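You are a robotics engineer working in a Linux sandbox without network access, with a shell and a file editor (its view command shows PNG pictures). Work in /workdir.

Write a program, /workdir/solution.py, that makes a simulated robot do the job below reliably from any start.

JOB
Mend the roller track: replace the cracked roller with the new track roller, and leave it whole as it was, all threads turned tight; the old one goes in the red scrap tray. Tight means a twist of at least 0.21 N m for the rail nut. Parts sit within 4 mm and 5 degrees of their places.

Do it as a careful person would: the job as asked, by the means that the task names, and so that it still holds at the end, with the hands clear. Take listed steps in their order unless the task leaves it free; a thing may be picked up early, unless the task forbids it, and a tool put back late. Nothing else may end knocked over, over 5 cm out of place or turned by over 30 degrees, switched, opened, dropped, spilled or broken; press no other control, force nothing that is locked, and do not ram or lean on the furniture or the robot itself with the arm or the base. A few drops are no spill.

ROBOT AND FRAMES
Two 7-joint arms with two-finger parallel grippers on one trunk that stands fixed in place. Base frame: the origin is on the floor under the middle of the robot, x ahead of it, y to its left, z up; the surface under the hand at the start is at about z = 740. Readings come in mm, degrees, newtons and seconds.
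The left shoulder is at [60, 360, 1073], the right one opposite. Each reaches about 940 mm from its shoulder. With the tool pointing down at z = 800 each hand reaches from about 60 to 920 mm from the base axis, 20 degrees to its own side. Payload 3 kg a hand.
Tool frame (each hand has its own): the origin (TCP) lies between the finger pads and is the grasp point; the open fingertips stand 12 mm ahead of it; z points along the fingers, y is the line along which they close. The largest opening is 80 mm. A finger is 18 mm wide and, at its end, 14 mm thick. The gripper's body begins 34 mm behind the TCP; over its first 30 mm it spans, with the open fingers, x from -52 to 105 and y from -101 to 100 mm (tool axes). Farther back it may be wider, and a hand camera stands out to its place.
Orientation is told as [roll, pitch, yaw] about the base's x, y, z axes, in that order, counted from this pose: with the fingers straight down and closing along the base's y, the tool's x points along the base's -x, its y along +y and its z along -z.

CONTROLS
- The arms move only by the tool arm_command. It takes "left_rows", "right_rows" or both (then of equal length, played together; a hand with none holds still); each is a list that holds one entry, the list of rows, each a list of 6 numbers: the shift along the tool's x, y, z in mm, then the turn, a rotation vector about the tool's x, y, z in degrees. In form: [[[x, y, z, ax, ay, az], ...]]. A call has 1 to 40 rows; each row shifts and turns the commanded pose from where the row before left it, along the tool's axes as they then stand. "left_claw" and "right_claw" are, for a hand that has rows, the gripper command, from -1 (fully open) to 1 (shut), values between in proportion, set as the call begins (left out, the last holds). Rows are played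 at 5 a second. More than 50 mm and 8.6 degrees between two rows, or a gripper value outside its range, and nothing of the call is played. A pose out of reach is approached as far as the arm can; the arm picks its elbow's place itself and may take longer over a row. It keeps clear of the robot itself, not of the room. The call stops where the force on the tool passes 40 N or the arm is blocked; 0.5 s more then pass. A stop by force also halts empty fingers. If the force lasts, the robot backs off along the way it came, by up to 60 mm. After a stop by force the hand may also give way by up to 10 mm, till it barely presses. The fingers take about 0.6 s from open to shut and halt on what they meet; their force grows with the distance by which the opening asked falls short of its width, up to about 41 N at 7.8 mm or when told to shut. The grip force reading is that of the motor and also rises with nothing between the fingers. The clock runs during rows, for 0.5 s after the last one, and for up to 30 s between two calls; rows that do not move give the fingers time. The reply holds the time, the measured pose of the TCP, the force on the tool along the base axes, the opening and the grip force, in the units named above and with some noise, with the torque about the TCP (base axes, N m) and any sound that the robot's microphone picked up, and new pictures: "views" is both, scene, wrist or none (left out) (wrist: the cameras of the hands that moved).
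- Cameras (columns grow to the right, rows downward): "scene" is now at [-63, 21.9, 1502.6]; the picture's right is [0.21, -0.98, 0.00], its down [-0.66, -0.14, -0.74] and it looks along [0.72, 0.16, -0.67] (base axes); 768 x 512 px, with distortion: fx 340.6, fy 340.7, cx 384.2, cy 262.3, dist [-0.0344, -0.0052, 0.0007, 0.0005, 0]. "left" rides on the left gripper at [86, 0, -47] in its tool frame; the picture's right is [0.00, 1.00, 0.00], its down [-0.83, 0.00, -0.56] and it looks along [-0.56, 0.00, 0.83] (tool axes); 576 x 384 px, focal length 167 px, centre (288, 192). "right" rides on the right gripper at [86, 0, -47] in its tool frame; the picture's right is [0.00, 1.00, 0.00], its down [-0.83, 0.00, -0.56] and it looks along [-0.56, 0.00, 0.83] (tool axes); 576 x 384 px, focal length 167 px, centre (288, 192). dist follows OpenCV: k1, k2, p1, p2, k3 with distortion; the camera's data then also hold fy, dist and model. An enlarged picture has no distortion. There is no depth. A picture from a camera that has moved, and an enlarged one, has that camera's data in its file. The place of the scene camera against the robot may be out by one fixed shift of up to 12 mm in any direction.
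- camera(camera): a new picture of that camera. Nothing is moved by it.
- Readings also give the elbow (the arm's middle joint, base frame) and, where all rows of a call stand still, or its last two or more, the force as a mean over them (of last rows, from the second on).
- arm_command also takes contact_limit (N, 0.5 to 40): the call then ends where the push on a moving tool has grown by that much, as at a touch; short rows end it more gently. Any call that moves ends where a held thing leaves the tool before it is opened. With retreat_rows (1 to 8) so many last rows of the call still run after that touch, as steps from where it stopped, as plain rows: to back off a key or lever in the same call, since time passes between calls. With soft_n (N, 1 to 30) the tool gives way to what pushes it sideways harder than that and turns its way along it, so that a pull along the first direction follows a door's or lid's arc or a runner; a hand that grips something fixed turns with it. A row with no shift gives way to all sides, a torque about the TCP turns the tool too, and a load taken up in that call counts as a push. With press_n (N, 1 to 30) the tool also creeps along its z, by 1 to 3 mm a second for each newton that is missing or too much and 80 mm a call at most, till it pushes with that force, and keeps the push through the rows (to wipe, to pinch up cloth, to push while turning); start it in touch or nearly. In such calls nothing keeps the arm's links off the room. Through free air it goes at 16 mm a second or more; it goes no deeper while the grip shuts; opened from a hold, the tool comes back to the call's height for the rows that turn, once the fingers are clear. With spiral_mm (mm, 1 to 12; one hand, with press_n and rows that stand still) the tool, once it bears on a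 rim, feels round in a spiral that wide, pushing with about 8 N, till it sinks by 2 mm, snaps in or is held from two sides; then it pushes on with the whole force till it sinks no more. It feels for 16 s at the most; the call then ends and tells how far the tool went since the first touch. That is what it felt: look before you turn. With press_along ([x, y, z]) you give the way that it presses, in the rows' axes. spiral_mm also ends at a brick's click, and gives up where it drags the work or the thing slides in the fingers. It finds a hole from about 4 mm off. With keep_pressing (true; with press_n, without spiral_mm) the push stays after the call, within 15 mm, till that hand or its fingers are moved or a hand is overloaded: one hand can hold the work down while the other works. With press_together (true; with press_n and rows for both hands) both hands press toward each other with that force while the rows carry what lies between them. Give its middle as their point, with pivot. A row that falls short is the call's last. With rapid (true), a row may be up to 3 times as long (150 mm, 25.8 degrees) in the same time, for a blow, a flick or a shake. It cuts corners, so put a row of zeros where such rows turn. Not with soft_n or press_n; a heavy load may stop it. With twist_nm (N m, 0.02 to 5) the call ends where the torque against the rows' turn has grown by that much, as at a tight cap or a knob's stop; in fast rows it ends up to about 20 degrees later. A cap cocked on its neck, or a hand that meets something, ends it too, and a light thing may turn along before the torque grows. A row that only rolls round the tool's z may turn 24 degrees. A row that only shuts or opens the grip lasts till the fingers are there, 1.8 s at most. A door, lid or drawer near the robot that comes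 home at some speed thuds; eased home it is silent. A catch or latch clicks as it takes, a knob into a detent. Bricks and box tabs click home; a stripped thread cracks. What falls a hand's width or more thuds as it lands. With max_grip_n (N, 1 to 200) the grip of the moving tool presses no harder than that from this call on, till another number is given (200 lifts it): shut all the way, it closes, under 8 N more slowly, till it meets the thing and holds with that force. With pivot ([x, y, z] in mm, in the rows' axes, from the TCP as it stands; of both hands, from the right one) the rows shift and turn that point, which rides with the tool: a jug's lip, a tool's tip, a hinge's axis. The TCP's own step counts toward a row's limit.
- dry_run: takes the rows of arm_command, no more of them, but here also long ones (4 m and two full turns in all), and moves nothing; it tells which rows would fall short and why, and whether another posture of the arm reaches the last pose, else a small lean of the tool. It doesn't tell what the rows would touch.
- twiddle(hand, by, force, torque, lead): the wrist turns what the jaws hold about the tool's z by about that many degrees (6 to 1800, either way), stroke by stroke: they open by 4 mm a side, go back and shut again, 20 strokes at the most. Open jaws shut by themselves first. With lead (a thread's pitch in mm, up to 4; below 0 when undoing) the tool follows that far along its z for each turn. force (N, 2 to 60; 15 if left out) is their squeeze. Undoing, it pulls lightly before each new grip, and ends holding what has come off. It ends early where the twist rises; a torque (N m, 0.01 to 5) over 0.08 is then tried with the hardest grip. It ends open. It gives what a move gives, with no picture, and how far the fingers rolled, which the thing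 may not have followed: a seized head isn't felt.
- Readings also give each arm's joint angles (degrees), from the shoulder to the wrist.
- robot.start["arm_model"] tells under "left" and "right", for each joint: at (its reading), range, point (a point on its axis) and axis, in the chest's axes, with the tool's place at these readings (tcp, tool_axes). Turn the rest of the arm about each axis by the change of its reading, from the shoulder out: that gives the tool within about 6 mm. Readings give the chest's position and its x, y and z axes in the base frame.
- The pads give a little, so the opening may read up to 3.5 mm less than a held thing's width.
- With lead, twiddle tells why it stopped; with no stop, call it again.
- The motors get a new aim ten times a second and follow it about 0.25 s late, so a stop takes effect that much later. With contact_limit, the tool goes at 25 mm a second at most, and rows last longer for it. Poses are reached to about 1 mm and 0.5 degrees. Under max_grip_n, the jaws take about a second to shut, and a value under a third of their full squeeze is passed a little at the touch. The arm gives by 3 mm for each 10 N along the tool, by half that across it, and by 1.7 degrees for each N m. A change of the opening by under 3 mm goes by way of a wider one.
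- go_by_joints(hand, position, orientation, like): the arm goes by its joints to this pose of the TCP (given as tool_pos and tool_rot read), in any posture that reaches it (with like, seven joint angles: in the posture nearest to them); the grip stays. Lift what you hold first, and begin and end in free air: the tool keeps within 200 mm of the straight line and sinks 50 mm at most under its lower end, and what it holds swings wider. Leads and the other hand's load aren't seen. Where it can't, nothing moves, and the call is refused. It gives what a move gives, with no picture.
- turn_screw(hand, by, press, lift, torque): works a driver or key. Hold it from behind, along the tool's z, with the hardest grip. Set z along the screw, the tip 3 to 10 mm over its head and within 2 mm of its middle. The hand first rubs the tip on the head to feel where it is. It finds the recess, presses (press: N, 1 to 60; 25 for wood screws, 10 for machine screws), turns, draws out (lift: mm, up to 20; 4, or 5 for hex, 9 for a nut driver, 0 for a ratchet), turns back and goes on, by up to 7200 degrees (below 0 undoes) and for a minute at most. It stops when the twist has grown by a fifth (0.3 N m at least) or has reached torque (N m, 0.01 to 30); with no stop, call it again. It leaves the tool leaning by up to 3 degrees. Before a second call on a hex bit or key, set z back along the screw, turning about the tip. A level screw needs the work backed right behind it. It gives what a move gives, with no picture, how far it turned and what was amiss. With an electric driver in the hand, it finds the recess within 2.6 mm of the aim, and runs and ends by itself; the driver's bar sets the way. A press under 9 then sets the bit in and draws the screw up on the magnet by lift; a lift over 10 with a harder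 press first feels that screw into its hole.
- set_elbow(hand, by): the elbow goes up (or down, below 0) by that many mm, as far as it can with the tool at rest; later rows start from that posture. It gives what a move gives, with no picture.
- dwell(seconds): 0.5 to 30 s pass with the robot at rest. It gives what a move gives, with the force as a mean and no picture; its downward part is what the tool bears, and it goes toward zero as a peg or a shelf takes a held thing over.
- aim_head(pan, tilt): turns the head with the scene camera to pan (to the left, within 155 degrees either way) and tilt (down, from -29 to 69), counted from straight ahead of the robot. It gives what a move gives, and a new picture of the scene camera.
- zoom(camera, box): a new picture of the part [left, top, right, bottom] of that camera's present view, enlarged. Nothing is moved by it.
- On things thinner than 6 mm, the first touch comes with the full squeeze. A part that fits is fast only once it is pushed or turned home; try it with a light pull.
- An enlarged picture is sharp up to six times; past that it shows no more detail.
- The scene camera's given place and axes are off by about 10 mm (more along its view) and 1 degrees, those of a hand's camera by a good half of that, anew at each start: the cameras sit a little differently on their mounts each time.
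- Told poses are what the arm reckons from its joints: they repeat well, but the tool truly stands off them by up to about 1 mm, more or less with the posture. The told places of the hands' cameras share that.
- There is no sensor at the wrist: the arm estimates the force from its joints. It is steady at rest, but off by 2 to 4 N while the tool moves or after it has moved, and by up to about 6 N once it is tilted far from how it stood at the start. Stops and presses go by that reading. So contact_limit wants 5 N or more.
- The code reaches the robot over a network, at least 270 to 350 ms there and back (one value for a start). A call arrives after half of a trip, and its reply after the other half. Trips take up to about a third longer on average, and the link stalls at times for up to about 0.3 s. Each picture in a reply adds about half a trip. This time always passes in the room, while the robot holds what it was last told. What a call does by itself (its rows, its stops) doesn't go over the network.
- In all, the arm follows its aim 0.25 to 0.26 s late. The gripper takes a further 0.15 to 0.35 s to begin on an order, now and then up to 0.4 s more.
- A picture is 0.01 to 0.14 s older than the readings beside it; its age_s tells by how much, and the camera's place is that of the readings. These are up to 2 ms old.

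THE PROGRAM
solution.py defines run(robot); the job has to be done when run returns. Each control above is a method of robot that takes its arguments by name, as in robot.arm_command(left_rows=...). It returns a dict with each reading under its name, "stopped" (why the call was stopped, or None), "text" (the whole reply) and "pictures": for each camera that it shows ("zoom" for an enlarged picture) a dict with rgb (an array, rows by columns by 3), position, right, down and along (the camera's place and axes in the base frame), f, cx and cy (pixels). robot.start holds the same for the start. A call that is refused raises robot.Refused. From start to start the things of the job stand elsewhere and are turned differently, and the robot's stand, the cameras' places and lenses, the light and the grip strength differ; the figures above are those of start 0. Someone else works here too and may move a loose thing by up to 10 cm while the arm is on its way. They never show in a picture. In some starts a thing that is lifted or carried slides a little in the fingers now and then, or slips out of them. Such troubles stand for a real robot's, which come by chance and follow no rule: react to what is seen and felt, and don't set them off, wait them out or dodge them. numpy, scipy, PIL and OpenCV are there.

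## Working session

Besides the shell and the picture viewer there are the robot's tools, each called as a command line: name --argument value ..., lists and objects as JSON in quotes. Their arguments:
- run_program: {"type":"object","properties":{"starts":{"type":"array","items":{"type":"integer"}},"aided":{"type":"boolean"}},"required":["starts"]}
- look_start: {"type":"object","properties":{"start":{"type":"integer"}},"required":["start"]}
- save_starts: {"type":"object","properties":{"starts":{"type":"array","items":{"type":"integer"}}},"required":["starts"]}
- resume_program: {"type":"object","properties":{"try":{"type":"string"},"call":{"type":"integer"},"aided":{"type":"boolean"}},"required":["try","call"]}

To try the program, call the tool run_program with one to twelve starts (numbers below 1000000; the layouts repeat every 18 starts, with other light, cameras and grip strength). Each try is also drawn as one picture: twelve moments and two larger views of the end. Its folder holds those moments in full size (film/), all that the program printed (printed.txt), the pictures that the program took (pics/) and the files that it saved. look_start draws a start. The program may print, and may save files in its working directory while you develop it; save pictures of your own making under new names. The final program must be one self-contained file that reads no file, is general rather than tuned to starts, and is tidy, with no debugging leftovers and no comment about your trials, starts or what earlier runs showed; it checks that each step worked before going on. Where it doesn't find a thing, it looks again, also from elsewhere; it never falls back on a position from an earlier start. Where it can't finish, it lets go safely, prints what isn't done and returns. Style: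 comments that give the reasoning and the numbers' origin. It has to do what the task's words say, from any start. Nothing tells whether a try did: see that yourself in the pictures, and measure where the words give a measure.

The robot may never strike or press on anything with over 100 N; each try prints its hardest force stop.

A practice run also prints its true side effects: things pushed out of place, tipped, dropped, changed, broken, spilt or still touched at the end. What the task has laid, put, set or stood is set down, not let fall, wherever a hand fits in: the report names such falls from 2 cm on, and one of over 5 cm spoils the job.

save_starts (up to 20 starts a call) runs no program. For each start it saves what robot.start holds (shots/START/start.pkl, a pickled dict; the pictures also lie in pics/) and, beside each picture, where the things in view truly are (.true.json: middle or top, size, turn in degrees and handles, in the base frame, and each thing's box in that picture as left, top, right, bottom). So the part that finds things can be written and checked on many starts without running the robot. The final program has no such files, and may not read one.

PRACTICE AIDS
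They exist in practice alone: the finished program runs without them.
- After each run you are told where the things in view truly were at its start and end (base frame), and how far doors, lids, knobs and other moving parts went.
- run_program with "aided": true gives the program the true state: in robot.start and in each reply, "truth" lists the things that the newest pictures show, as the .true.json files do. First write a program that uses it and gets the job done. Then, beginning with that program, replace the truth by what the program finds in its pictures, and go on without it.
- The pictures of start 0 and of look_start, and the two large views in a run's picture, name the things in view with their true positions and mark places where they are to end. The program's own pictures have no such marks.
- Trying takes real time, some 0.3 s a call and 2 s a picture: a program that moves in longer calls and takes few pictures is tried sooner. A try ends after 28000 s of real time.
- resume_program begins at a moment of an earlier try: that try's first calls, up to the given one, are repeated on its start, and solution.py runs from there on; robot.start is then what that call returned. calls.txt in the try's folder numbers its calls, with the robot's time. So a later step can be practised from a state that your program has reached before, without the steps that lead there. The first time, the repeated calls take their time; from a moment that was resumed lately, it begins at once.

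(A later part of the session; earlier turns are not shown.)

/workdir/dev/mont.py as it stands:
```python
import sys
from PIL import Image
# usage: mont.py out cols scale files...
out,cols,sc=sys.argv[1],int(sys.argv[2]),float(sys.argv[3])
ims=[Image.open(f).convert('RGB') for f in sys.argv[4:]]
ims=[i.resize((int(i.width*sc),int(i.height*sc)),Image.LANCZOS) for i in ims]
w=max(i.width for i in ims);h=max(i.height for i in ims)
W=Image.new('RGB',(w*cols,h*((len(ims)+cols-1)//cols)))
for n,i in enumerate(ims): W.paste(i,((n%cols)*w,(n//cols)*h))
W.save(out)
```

```bash
cd /workdir && cat src/80_job.py; cat dev/debug.py dev/inject.py dev/build.sh dev/best.sh dev/lg.sh
```

```text
# --------------------------------------------------------------------------------------------
# The job.
# --------------------------------------------------------------------------------------------

class Job(Handler):
    def __init__(self, robot):
        super().__init__(robot)
        self.rails = [Part(f"{side} rail", RAIL) for side in ("left", "right")]
        self.nuts = [Part(f"{side} nut", NUT) for side in ("left", "right")]
        self.cracked, self.new = Part("cracked roller", CRACKED_ROLLER), Part("new roller", ROLLER)
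        self.tray = Part("scrap tray", TRAY)

    def survey(self):
        """Find the track, correct the cameras on it, find the rest and choose where to lay things."""
        rig, bench = self.rig, self.bench
        for arm in rig.arms:
            arm.move(at_height(arm.aim, arm.aside[2, 3]), arm.aside, opening=80)
        rough = self.sight_track()
        close_up = rig.scene.look(apply(rough, grid((-190, 190), (-170, 170), (0, 110))))
        bench.track = track = self.gauge_track(rough)
        self.correct(rig.scene, close_up, track, (10, 1.0))
        rig.right.move(rig.right.wound(track @ pose(-130, -130, 250), 0))
        self.correct(rig.right.camera, rig.right.camera.look(), track, (5, 0.6))
        rig.right.move(rig.right.aside)

        tints = roller_colours(close_up, track) * rig.scene.gains
        worn = brown(100 * tints)
        if (worn > 0.5).sum() != 1:
            raise Setback("no single roller stands out as the cracked one")
        places = roller_places(track)
        self.new.home = slot = places.pop(worn.argmax())
        sound = [Part("roller", ROLLER) for _ in places]
        bench.parts = [*self.rails, *self.nuts, self.cracked, *sound]
        for part, home in zip(bench.parts, [*[track @ place for _, place in TRACK], slot, *places]):
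            part.pose = part.home = home
        whole = rig.scene.look()
        bench.chart(whole)
        for part, arm in ((self.new, rig.left), (self.tray, rig.right)):
            self.locate(part, arm)
            bench.parts.append(part)
        bench.chart(whole)
        self.cracked.spot = bench.free_spot(self.cracked, rig.arms)
        for part in self.rails + self.nuts:
            part.spot = bench.free_spot(part, [rig.left])

    def sight_track(self):
        """The track's rough pose by the scene camera; the head turns if it doesn't show."""
        for pan in (None, 0, 40, -40):
            if pan is not None:
                self.rig.scene.take_place(self.rig.call("aim_head", pan=pan, tilt=45))
            track, support = find_track(self.rig.scene.look(), (650, 50), 500)
            if support > 0.5:
                return pose(*track[:2, 3], TABLE_Z, yaw=wrap(heading(track), 180))
        raise Failure("the track is nowhere to be seen")

    def gauge_track(self, track):
        """Measure the track with the left hand's camera. Views from opposite sides tell the
        camera's own error from the track's place; two from afar come first, then close ones."""
        arm, sightings = self.rig.left, []
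        for stations in (((0, 240, 45), (0, 240, -135)),
                         ((STUD_Y, 150, -135), (STUD_Y, 150, 45), (-STUD_Y, 150, 80), (-STUD_Y, 150, -100))):
            for y, z, winding in stations:
                arm.move(arm.wound(track @ pose(0, y, z), winding))
                view = arm.camera.look()
                seen, support = (fit(TRACK, [view], track, leeway(4, 4, 4, 0.5, 0.5, 1)) if y else
                                 find_track(view, track[:2, 3], 100))
                if support < 0.4:
                    raise Setback("the left hand's camera doesn't make out the track")
                sightings.append((view, seen))
            arm.camera.mount, poses = calibrate(sightings, TRACK, track, (5, 0.6), leeway(20, 20, yaw=3))
            left_rail, right_rail, left_nut, right_nut = poses
            dx, dy = left_nut[:2, 3] - right_nut[:2, 3]
            yaws = heading(left_rail), heading(right_rail), np.degrees(np.arctan2(-dx, dy))
            track = pose(*(left_nut[:2, 3] + right_nut[:2, 3]) / 2, TABLE_Z, yaw=np.mean(yaws))
        arm.camera.gains /= np.median(roller_colours(sightings[0][0], track), 0)
        arm.move(raised(arm.aim, 100), arm.aside)
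        return track

    @staticmethod
    def correct(camera, view, track, mount_error):
        """Correct a camera's place by the measured track, and its colours by the grey rollers."""
        seen, support = find_track(view, track[:2, 3], 100)
        if support < 0.5:
            raise Setback(f"the {camera.name} camera doesn't make out the track")
        camera.mount, _ = calibrate([(view, seen)], TRACK, track, mount_error, leeway())
        camera.gains /= np.median(roller_colours(view, track), 0)

    def take_off_nut(self, nut):
        arm = self.rig.left
        if not arm.load:
            self.inspect(nut, arm)
            if nut.is_home(THREAD_LENGTH + 3):
                self.unscrew(nut)
            else:
                self.pick(nut, arm)
        self.park(arm)

    def straddle(self, nut, winding):
        """Set the open fingers round a nut on its stud, with the wrist's axis along the stud."""
        arm = self.rig.left
        grasp = arm.wound(at_height(nut.home, max(nut.pose[2, 3], nut.home[2, 3]) + nut.grip_height), winding)
        self.travel(arm, grasp, nut.opening())
        self.reach_round(nut, arm, grasp)

    def unscrew(self, nut):
        """Turn a nut off its thread, till it follows a light pull."""
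        arm = self.rig.left
        self.straddle(nut, WRIST_LOW + 35)
        to_go = 360 * (nut.home[2, 3] + THREAD_LENGTH + 0.5 - nut.pose[2, 3]) / THREAD_PITCH
        for _ in range(14):
            to_go -= arm.stroke(-1, 0, THREAD_PITCH * (to_go > 0), max_grip_n=HARDEST)[0]
            if abs(arm.width() - nut.width()) > 4:
                arm.play([STILL], nut.opening())
                raise Setback(f"the fingers have lost the {nut.name}")
            if to_go < 0:
                on_stud, arm.span = arm.aim, arm.width()
                arm.note_hold(nut, raised(arm.pose(), -nut.grip_height))
                if not arm.move(raised(on_stud, 6), step=1.5, contact_limit=TOUCH):
                    return
                arm.let_go()
                arm.move(on_stud)
            arm.stroke(1, nut.opening())
        raise Setback(f"the {nut.name} doesn't come off")

    def take_off(self, part):
        """Lift a rail or the cracked roller out of the track and lay it on the table."""
        arm = self.rig.left
        self.pass_on(self.rig.right)
        if not arm.load:
            self.pick(part, arm)
        if part.is_roller:
            self.pass_on(arm)
        else:
            self.park(arm)

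    def is_scrapped(self, roller):
        """Whether the roller was last seen within the tray's walls, down on its floor."""
        ends = apply(inverse(self.tray.pose) @ roller.pose, [(-TUBE_LENGTH / 2, 0, 0), (TUBE_LENGTH / 2, 0, 0)])
        return (abs(ends) < self.tray.half).all()

    def scrap(self, roller):
        """Lay the cracked roller in the tray with the right hand."""
        arm, tray = self.rig.right, self.tray
        if roller.lost:
            self.search(roller, arm)
        if arm.load or not self.is_scrapped(roller):
            self.fetch(roller, arm)
            before = tray.pose
            bed = before @ pose(z=TRAY_FLOOR + ROLLER_RADIUS - TRAY_HEIGHT / 2)
            seat = self.present(arm, min((bed, bed @ pose(yaw=180)), key=arm.strain))
            if not self.confirm(tray, self.rig.scene, before):
                self.park(arm)
                self.make_way(arm)
                self.locate(tray, arm)
            if not arm.load or abs(difference(before, tray.pose)).max() > 10:
                raise Setback("the scrap tray isn't where it was")
            if not self.set_down(arm, seat):
                raise Setback("the cracked roller doesn't go into the tray")
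            self.inspect(roller, arm)
            if not self.is_scrapped(roller):
                raise Setback("the cracked roller isn't in the tray")
        self.make_way(arm)

    def put_back(self, part):
        """Fit the new roller or a rail, and see that it sits."""
        arm = self.rig.left
        self.fetch(part, arm)
        seat = self.present(arm, part.home)
        if not arm.holds_squarely():
            raise Setback(f"the {part.name} has slid in the fingers")
        proud = arm.lower(seat)
        for _ in range(5):
            if proud < 2:
                break
            if part.is_roller:
                arm.play([STILL] * 3, press_n=7, spiral_mm=6)
            elif proud > DOWEL_TOP - FRAME_HEIGHT + 10:     # on the stud's tip, or on the step to its shank
                arm.play([STILL] * 3, press_n=8, spiral_mm=4 if proud > SHANK_TOP - FRAME_HEIGHT + 8 else 2)
            else:                                           # on the dowels: swing about the stud
                arm.play([[0, 0, 0, 0, 0, turn] for turn in [0.4] * 7 + [-0.4] * 14 + [0.4] * 7], press_n=6,
                         pivot=[-float(arm.held[0, 3]), 0.0, 0.0])
            proud = arm.pose()[2, 3] - seat[2, 3]
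        self.check_hold(arm)
        if not part.is_home():
            raise Setback(f"the {part.name} doesn't go home")
        self.release(arm)
        part.spot = None
        self.inspect(part, arm)
        if not part.is_home():
            raise Setback(f"the {part.name} doesn't sit")

    def screw_on(self, nut):
        """Run a nut down its thread with a light grip, and tighten it."""
        arm = self.rig.left
        if nut.lost:
            self.search(nut, arm)
        if arm.load or not nut.is_home(THREAD_LENGTH + 3):
            self.set_on_stud(nut)
        self.straddle(nut, WRIST_HIGH - 35)
        lowest = nut.home[2, 3] + nut.grip_height
        for _ in range(14):
            _, stopped = arm.stroke(1, 0, THREAD_PITCH, lowest, max_grip_n=18, twist_nm=0.2)
            arm.stroke(-1, nut.opening())
            if (stopped or arm.aim[2, 3] < lowest + 0.3) and self.tighten(nut):
                break
        else:
            nut.lost = True
            raise Setback(f"the {nut.name} doesn't get tight")
        arm.move(raised(arm.aim, 30))
        nut.pose = nut.home
        self.inspect(nut, arm)
        if not nut.is_home(THREAD_LENGTH / 2):
            self.unscrew(nut)
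            raise Setback(f"the {nut.name} jammed short of the rail")

    def tighten(self, nut):
        """Turn a nut on with a firm grip; returns whether the twist showed it to be tight.

        At 35 N the fingers slip over the lobes at 0.3 to 0.5 N m, which spares the thread. The
        twist sags between lobes, so its peaks count, less what the same steps read in free air
        and less the peaks of the noise. The weaker of two rounds has to be enough."""
        arm, twist = self.rig.left, np.inf
        idle = arm.twists(6).mean()
        arm.play([STILL] * 4, 0, max_grip_n=35)
        for _ in range(2):
            if twist > TIGHT:
                twist = min(twist, np.sort(arm.twists(10))[-3:].mean() - idle - TWIST_NOISE)
        arm.play([STILL], nut.opening())
        if twist > TIGHT:
            print(f"The {nut.name} holds against {twist:.2f} N m.")
        return twist > TIGHT

    def set_on_stud(self, nut):
        arm = self.rig.left
        self.fetch(nut, arm)
        seat = self.present(arm, arm.wound(raised(nut.home, THREAD_LENGTH), 45))
        if not arm.holds_squarely():
            raise Setback(f"the {nut.name} has slid in the fingers")
        if arm.lower(seat) > 3:
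            arm.play([STILL] * 3, press_n=6, spiral_mm=3)
        self.check_hold(arm)
        if not nut.is_home(THREAD_LENGTH + 3):
            raise Setback(f"the {nut.name} doesn't go on its stud")
        self.release(arm)
        nut.spot = None
        self.inspect(nut, arm)
        if not nut.is_home(THREAD_LENGTH + 3):
            raise Setback(f"the {nut.name} doesn't stay on its stud")

    def steps(self):
        """The steps in the leaflet's order: what each is called, what does it and to which part."""
        return [("find the parts", lambda _: self.survey(), None),
                *[(f"take off the {nut.name}", self.take_off_nut, nut) for nut in self.nuts],
                *[(f"take off the {part.name}", self.take_off, part) for part in (*self.rails, self.cracked)],
                ("lay the cracked roller in the tray", self.scrap, self.cracked),
                *[(f"fit the {part.name}", self.put_back, part) for part in (self.new, *self.rails)],
                *[(f"screw the {nut.name} tight", self.screw_on, nut) for nut in self.nuts]]

    @staticmethod
    def attempt(step, part):
        """Each step goes on from wherever its part is, so after a setback it is just begun again."""
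        for _ in range(8):
            try:
                return step(part)
            except Setback as setback:
                print(f"Setback: {setback}.")
        raise Failure("there were too many setbacks")

    def work(self):
        steps = self.steps()
        for done, (name, step, part) in enumerate(steps):
            print(f"Next: {name}.")
            try:
                self.attempt(step, part)
            except Failure as failure:
                print(f"Giving up, as {failure}.")
                print(f"Not done: {', '.join(name for name, _, _ in steps[done:])}.")
                return
        print("The track is mended.")

    def withdraw(self):
        """Lay down what the hands still hold, if need be just where it is, and take them clear."""
        for arm in self.rig.arms:
            with suppress(Setback, Failure):
                if arm.load:
                    self.park(arm)
            with suppress(Setback):
                if arm.load:
                    arm.lower(at_height(arm.aim, TABLE_Z))
                    self.release(arm)
            with suppress(Setback):
                arm.play([STILL], arm.width() + PLAY)
                self.make_way(arm)


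def run(robot):
    job = Job(robot)
    try:
        job.work()
    finally:
        job.withdraw()


# ---- development only: logs and pictures ----
import pickle, time, builtins
_log = open("log.txt", "w"); _state = dict(n=0, clock=0, truth=None, pic=0, job=None)
np.set_printoptions(precision=1, suppress=True, linewidth=200)
def log(*a):
    builtins.print("[%d %.0f]" % (_state["n"], _state["clock"]), *a, file=_log, flush=True)
def print(*a):
    log("##", *a)
    if str(a[0]).startswith(("Next", "Setback")) and _state["job"] and _state["job"].tray in _state["job"].bench.parts: dump(_state["job"])
    if not str(a[0]).startswith(("Next", "Looking")): builtins.print("[%d %.0fs]" % (_state["n"], _state["clock"]), *a)
def six(T): return np.r_[T[:3, 3], Rotation.from_matrix(T[:3, :3]).as_euler("xyz", degrees=True)]
_call = Rig.call
def call(self, control, **k):
    r = _call(self, control, **k)
    _state["n"] += 1; _state["clock"] = self.readings["clock"]
    if control == "zoom":
        _state["truth"] = r.get("truth"); _state["raw"] = r["pictures"]["zoom"]
        return r
    h = "right" if "right_rows" in k or k.get("hand") == "right" else "left"
    o = self.readings
    ex = [l[:160] for l in r["text"].split("\n") if not l.startswith(("clock", "left_", "right_", "chest", "head", "truth"))]
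    log(h[0], control[:7], {a: (len(b[0]) if a.endswith("rows") else round(b, 2) if isinstance(b, float) else b) for a, b in k.items()},
        *[o[h + x] for x in ("_tool_pos", "_tool_rot", "_contact_force", "_width", "_finger_force")], "tz", o[h + "_wrist_torque"][2], "j", [round(q) for q in o[h + "_joint angles"][4:]], *ex)
    return r
Rig.call = call
_look = Camera.look
def look(self, *a, **k):
    v = _look(self, *a, **k)
    v.tag = "v%03d_%s" % (_state["n"], self.name)
    pic = dict(_state["raw"]); cv2.imwrite(v.tag + ".png", pic.pop("rgb")[..., ::-1])
    pickle.dump(dict(pic=pic, mount=self.mount, gains=self.gains, grippers=v.screens, truth=_state["truth"]), open(v.tag + ".pkl", "wb"))
    return v
Camera.look = look
_NAMES = {NUT: "rail nut", RAIL: "guide rail", ROLLER: "track roller", CRACKED_ROLLER: "cracked roller", TRAY: "red scrap tray"}
_match = match
def match(shape, views, start, freedom):
    T, s = _match(shape, views, start, freedom)
    c = [t for t in _state["truth"] or [] if t["name"] == _NAMES[shape] and "centre" in t]
    tr = ""
    if c:
        t = min(c, key=lambda t: np.linalg.norm(T[:3, 3] - t["centre"])); tr = "TRUE %s yaw %s tilt %s" % (t["centre"], t["yaw"], t["tilt"])
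    if s > 0.4 or len(views) < 3 and (views[0].f > 400 or "scene" not in views[0].tag and views[0].f > 180):
        log("   match", _NAMES[shape], [v.tag for v in views], "%.2f" % s, six(T), "from", six(start), tr)
    return T, s
_check = Handler.check_hold
def check_hold(self, arm, *a, **k):
    r = _check(self, arm, *a, **k); log("   held", arm.load.name, six(arm.held)[[0, 2, 4]]); return r
Handler.check_hold = check_hold
_SHAPES = [NUT, RAIL, ROLLER, CRACKED_ROLLER, TRAY]
class _P(pickle.Pickler):
    def persistent_id(self, o):
        return next((str(i) for i, s in enumerate(_SHAPES) if s is o), None)
class _U(pickle.Unpickler):
    def persistent_load(self, i): return _SHAPES[int(i)]
def dump(j):
    P = j.bench.parts; r = j.rig
    with open("state%03d.pkl" % _state["n"], "wb") as f:
        _P(f).dump(dict(parts=[(p.name, p.shape, p.home, p.pose, p.spot) for p in P], ground=j.bench.ground, track=j.bench.track, table=j.bench.table, lost=[p.lost for p in P],
            cams=[(c.mount, c.gains) for c in (r.scene, r.left.camera, r.right.camera)],
            loads=[(P.index(a.load) if a.load else None, a.held) for a in r.arms]))
def restore(robot, run, n):
    d = _U(open("/workdir/runs/%s/state%03d.pkl" % (run, n), "rb")).load()
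    class R:
        def __getattr__(s, k): return getattr(robot, k)
    w = R(); w.start = dict(robot.dwell(seconds=0.5))
    w.start["pictures"] = {c: robot.camera(camera=c)["pictures"][c] for c in ("scene", "left", "right")}
    j = Job(w); r = j.rig; _state["n"] = n + 4; _state["job"] = j
    for name, shape, home, T, spot in d["parts"]:
        p = Part(name, shape); p.home, p.pose, p.spot = home, T, spot; j.bench.parts.append(p)
    P = j.bench.parts; j.bench.ground, j.bench.track = d["ground"], d["track"]
    j.rails, j.nuts, j.cracked, j.new, j.tray = P[:2], P[2:4], P[4], P[-2], P[-1]
    for c, (m, g) in zip((r.scene, r.left.camera, r.right.camera), d["cams"]): c.mount, c.gains = m, g
    for a, (i, held) in zip(r.arms, d["loads"]): a.load, a.held = None if i is None else P[i], held; a.span = a.width()
    for p, lost in zip(P, d.get("lost", [])): p.lost = lost
    j.bench.table = d["table"] if "table" in d else np.uint8(ndimage.binary_fill_holes(j.bench.ground <= TABLE_Z))
    return j
def resume(robot, run, n, first, last=99, prepare=lambda j: None):
    j = restore(robot, run, n); prepare(j); steps = list(j.steps())[first:last + 1]; j.steps = lambda: steps; j.work(); print("done")
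_survey = Job.survey
def survey(self):
    _state["job"] = self
    try:
        _survey(self)
    finally:
        for c in (self.rig.scene, self.rig.left.camera, self.rig.right.camera): log("mount", c.name, difference(np.eye(4), c.mount), c.gains * 100)
        b = self.bench; r = b.relief(None, 0)
        for p in b.parts:
            log("part", p.name, six(p.pose), None if p.spot is None else six(p.spot))
        im = cv2.applyColorMap(np.uint8(np.clip((r - TABLE_Z) * 2, 0, 255)), cv2.COLORMAP_JET)
        for p in b.parts:
            if p.spot is not None: im[b.cells(apply(p.spot, p.points))] = 255
        cv2.imwrite("map.png", im[::-1, ::-1])
Job.survey = survey


# ---- development only: let go of loads in mid-air, to practise the recovery ----
_inj = dict(on=False, rng=None, n=0, P=0.16, MAX=4)
_present = Handler.present
def present(self, arm, goal):
    _inj["on"] = True
    try: return _present(self, arm, goal)
    finally: _inj["on"] = False
Handler.present = present
_play = Arm.play
def play(self, rows, opening=None, **k):
    if _inj["rng"] is None: _inj["rng"] = np.random.default_rng(int(abs(self.rig.scene.whole.rgb).sum()) % 100000)
    g = _inj["rng"]
    if _inj["on"] and self.load and len(rows) > 5 and _inj["n"] < _inj["MAX"] and g.random() < _inj["P"]:
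        i = int(g.integers(4, len(rows))); _inj["n"] += 1
        log("## drop", self.load.name)
        _play(self, rows[:i], opening, **k)
        _play(self, rows[i:i + 3], self.span + 6)
        _play(self, [[0, 0, -25, 0, 0, 0]]); _play(self, [STILL] * 3, 0)
        return None
    return _play(self, rows, opening, **k)
Arm.play = play
#!/bin/sh
# usage: dev/build.sh [extra dev files...]   (none = the final program)
cd /workdir && cat src/[0-9]*.py "$@" > solution.py && python3 -m py_compile solution.py && wc -l solution.py
#!/bin/sh
# like lg.sh, but only the best match of each call and no dwell lines
W=400 /workdir/dev/lg.sh $1 $2 $3 "$4" | grep -v dwell | python3 -c "
import sys,re
out=[];last=None
for l in sys.stdin:
    l=re.sub(r' ?stops so far: \d+ the hardest at \d+ N','',l.rstrip()); m=re.search(r'match (.*?) \[(v.*?)\] (\S+)',l)
    if m:
        l=l.replace(m[2],m[2][:4]+('x%d'%m[2].count('v') if m[2].count('v')>1 else m[2][4:6]))
        if last==m[2]:
            if float(m[3])>s: out[-1]=l;s=float(m[3])
            continue
        s=float(m[3])
    last=m and m[2]; out.append(l)
for l in out: print(l[:${W:-170}])"
#!/bin/sh
# dev/lg.sh run from to [grep pattern]
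awk -v a=$2 -v b=$3 '{n=substr($1,2)+0} n>=a&&n<=b' /workdir/runs/$1/log.txt | grep -E "${4:-.}" | sed -E "s/, / /g; s/ +/ /g; s/'//g; s/(left|right)_//g; s/arm_com //; s/-0\. /0 /g; s/\. / /g; s/\.0([] ])/\1/g; s/ from \[[^]]*\]//; s/contact_limit/cl/; s/(left|right) joints allow[^]]*]//g; s/stopped in row ([0-9]+) \((left|right) hand\):/STOP\1/" | cut -c1-${W:-200}
```

```bash
cd /workdir; ls runs/031_start50 | head -20
```

```text
calls.txt
film
film.png
log.txt
map.png
pics
printed.txt
solution.py
state028.pkl
state056.pkl
state075.pkl
state081.pkl
state087.pkl
state093.pkl
state099.pkl
state105.pkl
state111.pkl
v003_scene.pkl
v003_scene.png
v004_scene.pkl
```

```bash
cd /workdir && for s in 48 49 50 51 52 53 54 55 56 57 58 59; do echo "== $s"; grep '##' runs/031_start$s/log.txt | grep -v -E 'Next|Looking' | cut -c1-110 | uniq -f2 | head -14; done
```

```text
== 48
[119 350] ## drop right rail
[123 356] ## Setback: the right rail has left the fingers.
[202 567] ## drop new roller
[207 582] ## Setback: the new roller has left the fingers.
[365 936] ## The left nut holds against 0.24 N m.
[453 1122] ## The right nut holds against 0.40 N m.
[456 1125] ## The track is mended.
== 49
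[120 378] ## drop right rail
[124 388] ## Setback: the right rail has left the fingers.
[141 440] ## drop right rail
[145 447] ## Setback: the right rail has left the fingers.
[181 539] ## drop cracked roller
[185 550] ## Setback: the cracked roller has left the fingers.
[222 644] ## drop cracked roller
[226 652] ## Setback: the cracked roller has left the fingers.
[447 1141] ## The left nut holds against 0.32 N m.
[575 1390] ## The right nut holds against 0.25 N m.
[578 1394] ## The track is mended.
== 50
[52 161] ## drop left nut
[56 168] ## Setback: the left nut has left the fingers.
[75 239] ## Setback: the fingers met something on their way to the left nut.
[111 289] ## Giving up, as there were too many setbacks.
[111 289] ## Not done: take off the left nut, take off the right nut, take off the left rail, take off the rig
== 51
[155 452] ## Setback: the cracked roller has left the fingers.
[172 500] ## drop cracked roller
[176 508] ## Setback: the cracked roller has left the fingers.
[197 560] ## drop cracked roller
[201 570] ## Setback: the cracked roller has left the fingers.
[240 671] ## drop new roller
[244 681] ## Setback: the new roller has left the fingers.
[261 735] ## drop new roller
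[265 743] ## Setback: the new roller has left the fingers.
[444 1137] ## The left nut holds against 0.34 N m.
[552 1357] ## The right nut holds against 0.24 N m.
[555 1360] ## The track is mended.
== 52
[131 388] ## drop cracked roller
[135 394] ## Setback: the cracked roller has left the fingers.
[337 872] ## The left nut holds against 0.31 N m.
[427 1066] ## The right nut holds against 0.27 N m.
[430 1069] ## The track is mended.
== 53
[6 14] ## Setback: the left hand's camera doesn't make out the track.
[148 417] ## drop cracked roller
[152 425] ## Setback: the cracked roller has left the fingers.
[170 475] ## Setback: the fingers met something on their way to the cracked roller.
[194 527] ## Giving up, as there were too many setbacks.
[194 527] ## Not done: take off the cracked roller, lay the cracked roller in the tray, fit the new roller, fi
== 54
[53 166] ## drop left nut
[57 172] ## Setback: the left nut has left the fingers.
[164 487] ## drop cracked roller
[168 496] ## Setback: the cracked roller has left the fingers.
[254 706] ## drop left rail
[258 714] ## Setback: the left rail has left the fingers.
[297 829] ## drop right rail
[301 837] ## Setback: the right rail has left the fingers.
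[317 901] ## Setback: the fingers met something on their way to the right rail.
[341 960] ## Giving up, as there were too many setbacks.
[341 960] ## Not done: fit the right rail, screw the left nut tight, screw the right nut tight.
== 55
[102 322] ## drop left rail
[106 331] ## Setback: the left rail has left the fingers.
[138 437] ## drop right rail
[142 444] ## Setback: the right rail has left the fingers.
[178 553] ## drop cracked roller
[182 564] ## Setback: the cracked roller has left the fingers.
[257 767] ## Setback: the left arm falls short of its goal.
[278 796] ## Giving up, as there were too many setbacks.
[278 796] ## Not done: fit the new roller, fit the left rail, fit the right rail, screw the left nut tight, sc
== 56
[103 323] ## drop left rail
[107 330] ## Setback: the left rail has left the fingers.
[221 640] ## drop left rail
[225 648] ## Setback: the left rail has left the fingers.
[261 761] ## drop right rail
[265 769] ## Setback: the right rail has left the fingers.
[401 1071] ## The left nut holds against 0.40 N m.
[409 1091] ## drop right nut
[413 1101] ## Setback: the right nut has left the fingers.
[512 1351] ## The right nut holds against 0.31 N m.
[515 1356] ## The track is mended.
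== 57
[54 158] ## drop left nut
[58 169] ## Setback: the left nut has left the fingers.
[80 235] ## drop left nut
[84 242] ## Setback: the left nut has left the fingers.
[154 454] ## drop left rail
[158 461] ## Setback: the left rail has left the fingers.
[194 586] ## drop right rail
[198 592] ## Setback: the right rail has left the fingers.
[397 1165] ## Setback: the fingers met something on their way to the left nut.
[566 1465] ## The left nut holds against 0.42 N m.
[674 1680] ## The right nut holds against 0.39 N m.
[677 1683] ## The track is mended.
== 58
[87 282] ## drop right nut
[91 292] ## Setback: the right nut has left the fingers.
[159 479] ## drop cracked roller
[163 488] ## Setback: the cracked roller has left the fingers.
[244 748] ## Giving up, as the cracked roller is nowhere to be seen.
[244 748] ## Not done: take off the cracked roller, lay the cracked roller in the tray, fit the new roller, fi
== 59
[87 280] ## drop right nut
[91 290] ## Setback: the right nut has left the fingers.
[220 624] ## drop left rail
[224 633] ## Setback: the left rail has left the fingers.
[241 686] ## drop left rail
[245 695] ## Setback: the left rail has left the fingers.
[286 830] ## Setback: the right arm falls short of its goal.
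[323 930] ## drop right rail
[327 941] ## Setback: the right rail has left the fingers.
[445 1218] ## The left nut holds against 0.40 N m.
[553 1434] ## The right nut holds against 0.49 N m.
[556 1438] ## The track is mended.
```

```bash
cd /workdir && dev/best.sh 031_start53 0 26; echo; dev/best.sh 031_start55 240 262
```

```text
[0 0] ## Next: find the parts.
[1 3] l {rows: 11 claw: -1.0} [329.5 590 1080.1] [-0.1 0 0] [-1.3 -0.5 -0.2] 79.9 0 tz -0.03 j [-14 66 -29]
[2 8] r {rows: 14 claw: -1.0} [329.9 -589.5 1080.1] [0 0 0] [1 1 0.2] 79.9 0 tz 0.01 j [-20 68 -23]
[5 14] l {rows: 14} [647.1 160.2 980.6] [-0.1 -0.1 26] [-0.9 -0.8 -0.7] 79.9 0.1 tz -0.1 j [-5 54 48]
[6 14] mount scene [0 0 0 0 0 0.] [100 100 100.]
[6 14] mount left [0 0 0 0 0 0.] [100 100 100.]
[6 14] mount right [0 0 0 0 0 0.] [100 100 100.]
[6 14] ## Setback: the left hands camera doesnt make out the track.
[7 19] l {rows: 17 claw: -1.0} [330.3 588.8 1079.3] [0.2 0.1 -0.1] [-2.1 -0.1 0.4] 79.9 0 tz 0.11 j [-15 66 -28]
[8 21] r {rows: 2 claw: -1.0} [329.1 -589.6 1080] [0 0 0] [1.1 0.3 1.3] 79.9 0 tz 0.09 j [-20 68 -23]
[11 27] l {rows: 14} [648.8 158.6 979.9] [0 0 26.1] [-1.5 -1.2 1.2] 79.9 0 tz -0.07 j [-4 54 48]
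[12 27] mount scene [0 0 0 0 0 0.] [100 100 100.]
[12 27] mount left [0 0 0 0 0 0.] [100 100 100.]
[12 27] mount right [0 0 0 0 0 0.] [100 100 100.]
[12 27] ## Setback: the left hands camera doesnt make out the track.
[13 32] l {rows: 17 claw: -1.0} [329.6 589.9 1080.3] [0 -0.1 0.1] [1.4 -2 0.2] 79.9 0.1 tz -0.06 j [-15 66 -27]
[14 33] r {rows: 2 claw: -1.0} [329 -589.6 1080] [0 0 0] [0.5 0.8 1] 79.9 0 tz 0.01 j [-20 68 -23]
[17 39] l {rows: 14} [647.9 161.1 979.9] [-0.1 -0.1 26.3] [-0.8 -1.2 -1] 79.9 0 tz -0.08 j [-4 53 47]
[18 39] mount scene [0 0 0 0 0 0.] [100 100 100.]
[18 39] mount left [0 0 0 0 0 0.] [100 100 100.]
[18 39] mount right [0 0 0 0 0 0.] [100 100 100.]
[18 39] ## Setback: the left hands camera doesnt make out the track.
[19 45] l {rows: 17 claw: -1.0} [330 589.2 1079.5] [0.1 0 0.2] [-2.6 -1.4 -1] 79.9 0 tz -0.13 j [-16 66 -26]
[20 46] r {rows: 2 claw: -1.0} [329.5 -590.1 1080.4] [0 0 0] [1.6 0.5 -0.9] 79.9 0.1 tz -0.04 j [-20 68 -23]
[23 52] l {rows: 14} [649.1 158.9 980.2] [-0.1 -0.1 26.3] [-0.3 0.8 0.2] 79.9 0 tz -0.07 j [-4 54 47]
[25 58] l {rows: 23} [648.6 159.4 979.9] [-0.3 0 -154.1] [-0.7 -0.8 0] 79.9 0 tz -0.09 j [-14 55 -126]

[240 716] l {rows: 2 claw: -0.55} [856.9 455.9 827.1] [7 0.1 -113.4] [1.8 0.6 -1.3] 61.2 0.1 tz -0.2 j [0 54 -121]
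[241 716] ## Looking for the new roller.
[242 720] l {rows: 15} [792.8 468.7 966.9] [2.4 1.1 -141.5] [0.4 0.1 -0.8] 61.2 0 tz -0.19 j [-6 62 -147]
[243 722] l {rows: 2} [791.5 470 970] [-0.1 0 -141.4] [0.7 0.3 -1.2] 61.2 0.1 tz -0.19 j [-7 66 -147]
[245 727] l {rows: 18} [789.9 481.7 969.3] [0.3 0.2 -35.5] [-0.3 -0.6 -0.5] 61.2 0.1 tz -0.21 j [6 66 -48]
[247 732] l {rows: 17} [798.6 407.1 969.9] [0.1 0.1 63.9] [0.9 0 -1.8] 61.2 0 tz -0.19 j [19 68 51]
[248 732] match track roller [v244x3] 0.95 [864.3 394.5 764.8 -0.1 0.1 -80.6] TRUE [864 394 765] yaw 99 tilt 180
[249 750] l {rows: 8} [799.6 350.5 969.5] [0.1 0.1 59.3] [0.4 -1 -1.5] 61.2 0.1 tz -0.19 j [18 68 52]
[251 755] l {rows: 17} [797.3 425.6 969.5] [-0.2 0 -40.1] [0.5 -1.1 -1.4] 61.2 0.1 tz -0.2 j [6 66 -48]
[253 760] l {rows: 18} [798.1 413.4 969.6] [0 0.3 -145.8] [0.3 -2.7 -0.2] 61.2 0 tz 0.04 j [-7 66 -147]
[254 760] match track roller [v250x3] 0.98 [864.2 394.4 764.3 0 0.1 -80.6] TRUE [864 394 765] yaw 99 tilt 180
[255 764] l {rows: 15 claw: -0.55} [855.4 396.8 994.9] [0.1 0.1 -87.5] [0.4 0.2 -1.4] 61.2 0.1 tz -0.09 j [-1 87 -90] left hand out of reach approached as far as the arm 
[256 766] l {rows: 4 claw: -0.55} [854.6 396.1 996] [0 0.1 -88.1] [0.7 -0.4 -1.6] 61.2 0 tz -0.17 j [-1 88 -90] left hand out of reach approached as far as the arm can: r
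[257 767] l {rows: 4 claw: -0.55} [854.6 396.6 995.9] [0 -0.2 -87.8] [0.8 -0.1 -0.4] 61.2 0 tz -0.13 j [-1 89 -90] left hand out of reach approached as far as the arm can
[257 767] ## Setback: the left arm falls short of its goal.
[258 768] l {rows: 5 claw: -0.55} [854.5 395.9 996] [-0.1 0.1 -86.8] [0.5 -0.2 0.5] 61.2 0.1 tz -0.07 j [-1 89 -89] left hand out of reach approached as far as the arm ca
[259 770] l {rows: 4 claw: -0.55} [855.5 396.5 995.7] [0.2 0.1 -86.4] [0.7 0 -1] 61.2 0 tz -0.04 j [-1 87 -89] left hand out of reach approached as far as the arm can: ro
[260 771] l {rows: 4 claw: -0.55} [854.2 396.1 995.2] [0 -0.4 -87] [1.3 -1.3 -0.8] 61.2 0.1 tz -0.09 j [-1 86 -89] left hand out of reach approached as far as the arm can
[260 771] ## Setback: the left arm falls short of its goal.
[261 773] l {rows: 5 claw: -0.55} [855.1 395.5 996.8] [0.2 0.4 -85.8] [1.5 -1.2 -1] 61.2 0.1 tz -0.04 j [-1 89 -88] left hand out of reach approached as far as the arm ca
[262 774] l {rows: 4 claw: -0.55} [855.1 396 995.5] [0 -0.2 -85.6] [0.9 -0.4 -0.6] 61.2 0.1 tz 0.02 j [0 88 -88] left hand out of reach approached as far as the arm can: 
```

```bash
cd /workdir && python3 dev/mont.py dev/v.png 2 1 runs/031_start53/v003_scene.png runs/031_start53/v006_left.png runs/031_start53/v004_scene.png runs/031_start53/v024_left.png; ls runs/031_start53/v0[0-3]*png
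```

```text
runs/031_start53/v003_scene.png
runs/031_start53/v004_scene.png
runs/031_start53/v006_left.png
runs/031_start53/v009_scene.png
runs/031_start53/v010_scene.png
runs/031_start53/v012_left.png
runs/031_start53/v015_scene.png
runs/031_start53/v016_scene.png
runs/031_start53/v018_left.png
runs/031_start53/v021_scene.png
runs/031_start53/v022_scene.png
runs/031_start53/v024_left.png
runs/031_start53/v026_left.png
runs/031_start53/v028_left.png
runs/031_start53/v030_left.png
runs/031_start53/v032_left.png
runs/031_start53/v034_left.png
runs/031_start53/v037_right.png
runs/031_start53/v039_scene.png
```

View /workdir/dev/v.png

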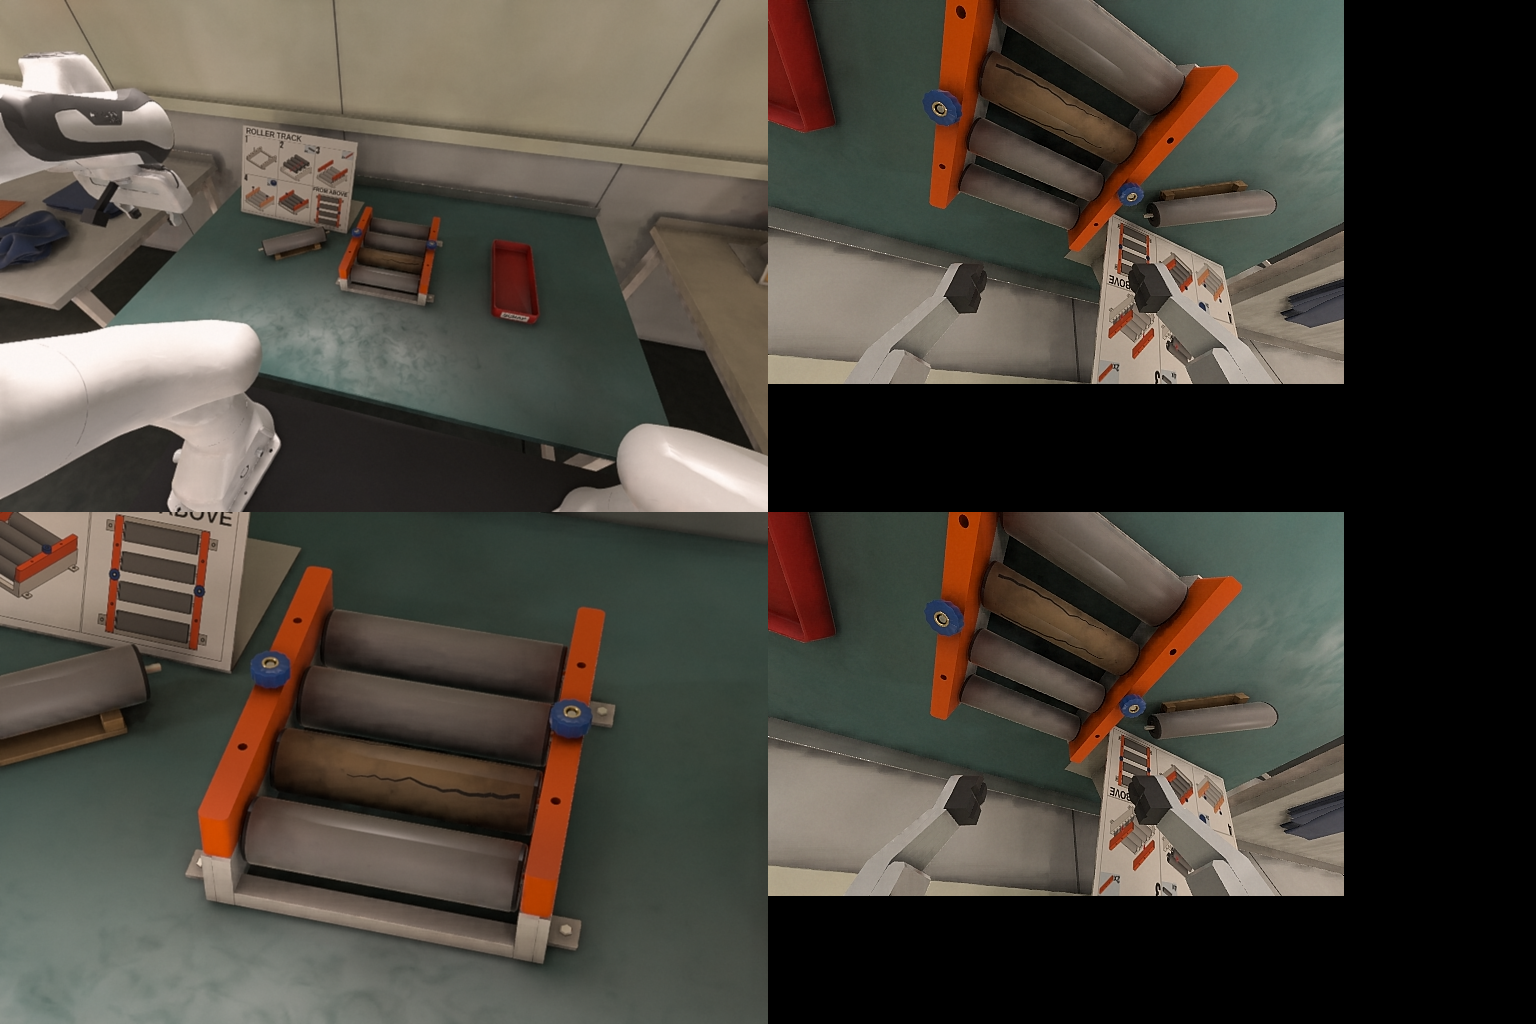

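```bash
cd /workdir && cat dev/tv.py dev/off.py dev/reg.py dev/ed.py dev/x1.py
```

```text
import glob,pickle,sys,time
for f in sorted(glob.glob('/workdir/src/[1-9]*.py')): exec(open(f).read())
np.set_printoptions(precision=2,suppress=True,linewidth=170)
def load(f,mount=np.eye(4)):
    d=pickle.load(open(f,'rb')); v=View(d['pic'],mount); v.d=d; return v
def draw(v,items,sc=2):
    im=cv2.resize(np.uint8(v.rgb),None,fx=sc,fy=sc,interpolation=cv2.INTER_CUBIC)
    for sh,T in items:
        s=Scan(v,sh,T,2.5); o,w=s.edges()
        for p,a,b in zip(s.pixels,o,w):
            q=np.rint((p+.5)*sc-.5).astype(int); im[q[1],q[0]]=(0,255,0) if b>0 and abs(a)<1.2 else (255,0,255)
    return im[...,::-1]
def lv(run,n):
    f=glob.glob(f'/workdir/runs/{run}/v{n:03d}_*.pkl')[0]; d=pickle.load(open(f,'rb')); d['pic']['rgb']=cv2.imread(f[:-3]+'png')[...,::-1]
    v=View(d['pic'],d['mount'],d['gains'],d['grippers']); v.d=d; return v
def wire(im,v,T,lo,hi,sc,col=(0,255,255)):
    c=grid(*zip(lo,hi)); p=np.rint((v.project(apply(T,c))+.5)*sc-.5).astype(int)
    for i in range(8):
        for j in range(i):
            if (c[i]!=c[j]).sum()==1: cv2.line(im,tuple(map(int,p[i])),tuple(map(int,p[j])),col,1)
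"""offline job from a saved state: exec(open('dev/off.py').read()); j=job(run,n)"""
exec(open('/workdir/dev/tv.py').read())
_S=[NUT,RAIL,ROLLER,CRACKED_ROLLER,TRAY]
class U(pickle.Unpickler):
    def persistent_load(s,i): return _S[int(i)]
def six(T): return np.r_[T[:3,3],Rotation.from_matrix(T[:3,:3]).as_euler("xyz",degrees=True)].round(1)
def job(run,n=None):
    f=sorted(glob.glob(f'/workdir/runs/{run}/state*.pkl'))[0] if n is None else f'/workdir/runs/{run}/state{n:03d}.pkl'
    d=U(open(f,'rb')).load()
    class R: start=pickle.load(open('/workdir/shots/0/start.pkl','rb'))
    j=Job(R)
    for name,shape,home,T,spot in d['parts']:
        p=Part(name,shape); p.home,p.pose,p.spot=home,T,spot; j.bench.parts.append(p)
    P=j.bench.parts; j.bench.ground,j.bench.track=d['ground'],d['track']
    j.bench.table=d["table"] if "table" in d else np.uint8(ndimage.binary_fill_holes(j.bench.ground<=TABLE_Z))
    j.rails,j.nuts,j.cracked,j.new,j.tray=P[:2],P[2:4],P[4],P[-2],P[-1]
    return j
def plan(j):
    b=j.bench; im=cv2.applyColorMap(np.uint8(np.clip((b.relief(None,0)-TABLE_Z)*2,0,255)),cv2.COLORMAP_JET)
    for p in b.parts:
        if p.spot is not None: im[b.cells(apply(p.spot,p.points))]=255 if 'left' in p.name else (0,255,255)
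    return im[::-1,::-1][30:,60:-40]
"""replay logged matches: python3 dev/reg.py 'runs/018*' [name filter]"""
exec(open('/workdir/dev/tv.py').read())
import re,collections
from multiprocessing import Pool
SH={"rail nut":NUT,"guide rail":RAIL,"track roller":ROLLER,"cracked roller":CRACKED_ROLLER,"red scrap tray":TRAY}
def cases(d):
    L=open(d+'/log.txt').read().split('\n')
    for i,l in enumerate(L):
        m=re.search(r"match (.*?) (\[.*?\]) ([\d.]+) \[(.*?)\] from \[(.*?)\] ?(TRUE (\[.*?\]) yaw (\S+) tilt (\S+))?",l)
        if m and (len(sys.argv)<3 or sys.argv[2] in m[1]):
            yield d[5:],m[1],eval(m[2]),float(m[3]),pose(*map(float,m[5].split())),eval(m[7]) if m[7] else None,' held ' in L[i+1]
def do(c):
    cv2.setNumThreads(1)
    r,name,tags,s0,start,true,held=c; sh=SH[name]; V=[lv(r,int(t[1:4])) for t in tags]; p=Part('',sh); p.pose=start
    F=p.hold_leeway(V[0].screens[0 if 'left' in tags[0] else 1][0]) if held else p.leeway(start)
    H=V[0].screens[0 if 'left' in tags[0] else 1][0]
    T,s=match(sh,V,H@pose(**eval(sys.argv[3]))@inverse(H)@start if held and len(sys.argv)>3 else start,F)
    e=None if true is None else T[:3,3]-true
    if true is not None and np.linalg.norm(start[:3,3]-true)>25 and np.linalg.norm(e)>12: kind='false'
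    else: kind='held' if held else tags[0][5:]
    if kind in('false','scene') and V[0].f<400 and 'scene' in tags[0]: kind+='-wide'
    return name,kind,r,tags[0],s0,s,e
if __name__=='__main__':
    C=[c for d in sorted(glob.glob(sys.argv[1])) for c in cases(d)]
    if len(sys.argv)>3: C=[c for c in C if c[-1]]
    G=collections.defaultdict(list)
    for x in Pool(8).map(do,C): G[x[:2]].append(x[2:])
    for k,v in sorted(G.items()):
        s=np.array([x[3] for x in v]); E=[(np.linalg.norm(x[4]),x) for x in v if x[4] is not None]; w=v[s.argmax() if 'false' in k[1] else s.argmin()]
        print(*k,len(v),'%.2f %.2f %.2f %.2f'%tuple(np.percentile(s,[0,10,50,100])),w[0][:3]+w[0][9:],w[1][:4],end=' ')
        if E and 'false' not in k[1]: b=max(E,key=lambda x:x[0])[1]; print('err %.1f, %d>3, max'%(np.median([x[0] for x in E]),sum(x[0]>3 for x in E)),b[4].round(1),b[0],b[1][:4],end='')
        print()
import glob
def sub(f,*pairs):
    p=glob.glob(f'/workdir/src/{f}*')[0] if not f.startswith('dev') else '/workdir/'+f; s=open(p).read()
    for a,b in zip(pairs[::2],pairs[1::2]):
        assert s.count(a)==1,(f,s.count(a),a); s=s.replace(a,b)
    open(p,'w').write(s)
def between(f,a,b,new):
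    p=glob.glob(f'/workdir/src/{f}*')[0] if not f.startswith('dev') else '/workdir/'+f; s=open(p).read()
    assert s.count(a)==1,(f,s.count(a),a); i=s.index(a); j=s.index(b,i+1) if b else len(s)
    open(p,'w').write(s[:i]+new+s[j:])
def run(robot):
    x = robot.start["left_tool_pos"][0]
    resume(robot, *(("025_start37", 236) if x > 640 else ("025_start44", 239)), 10, 10)
```

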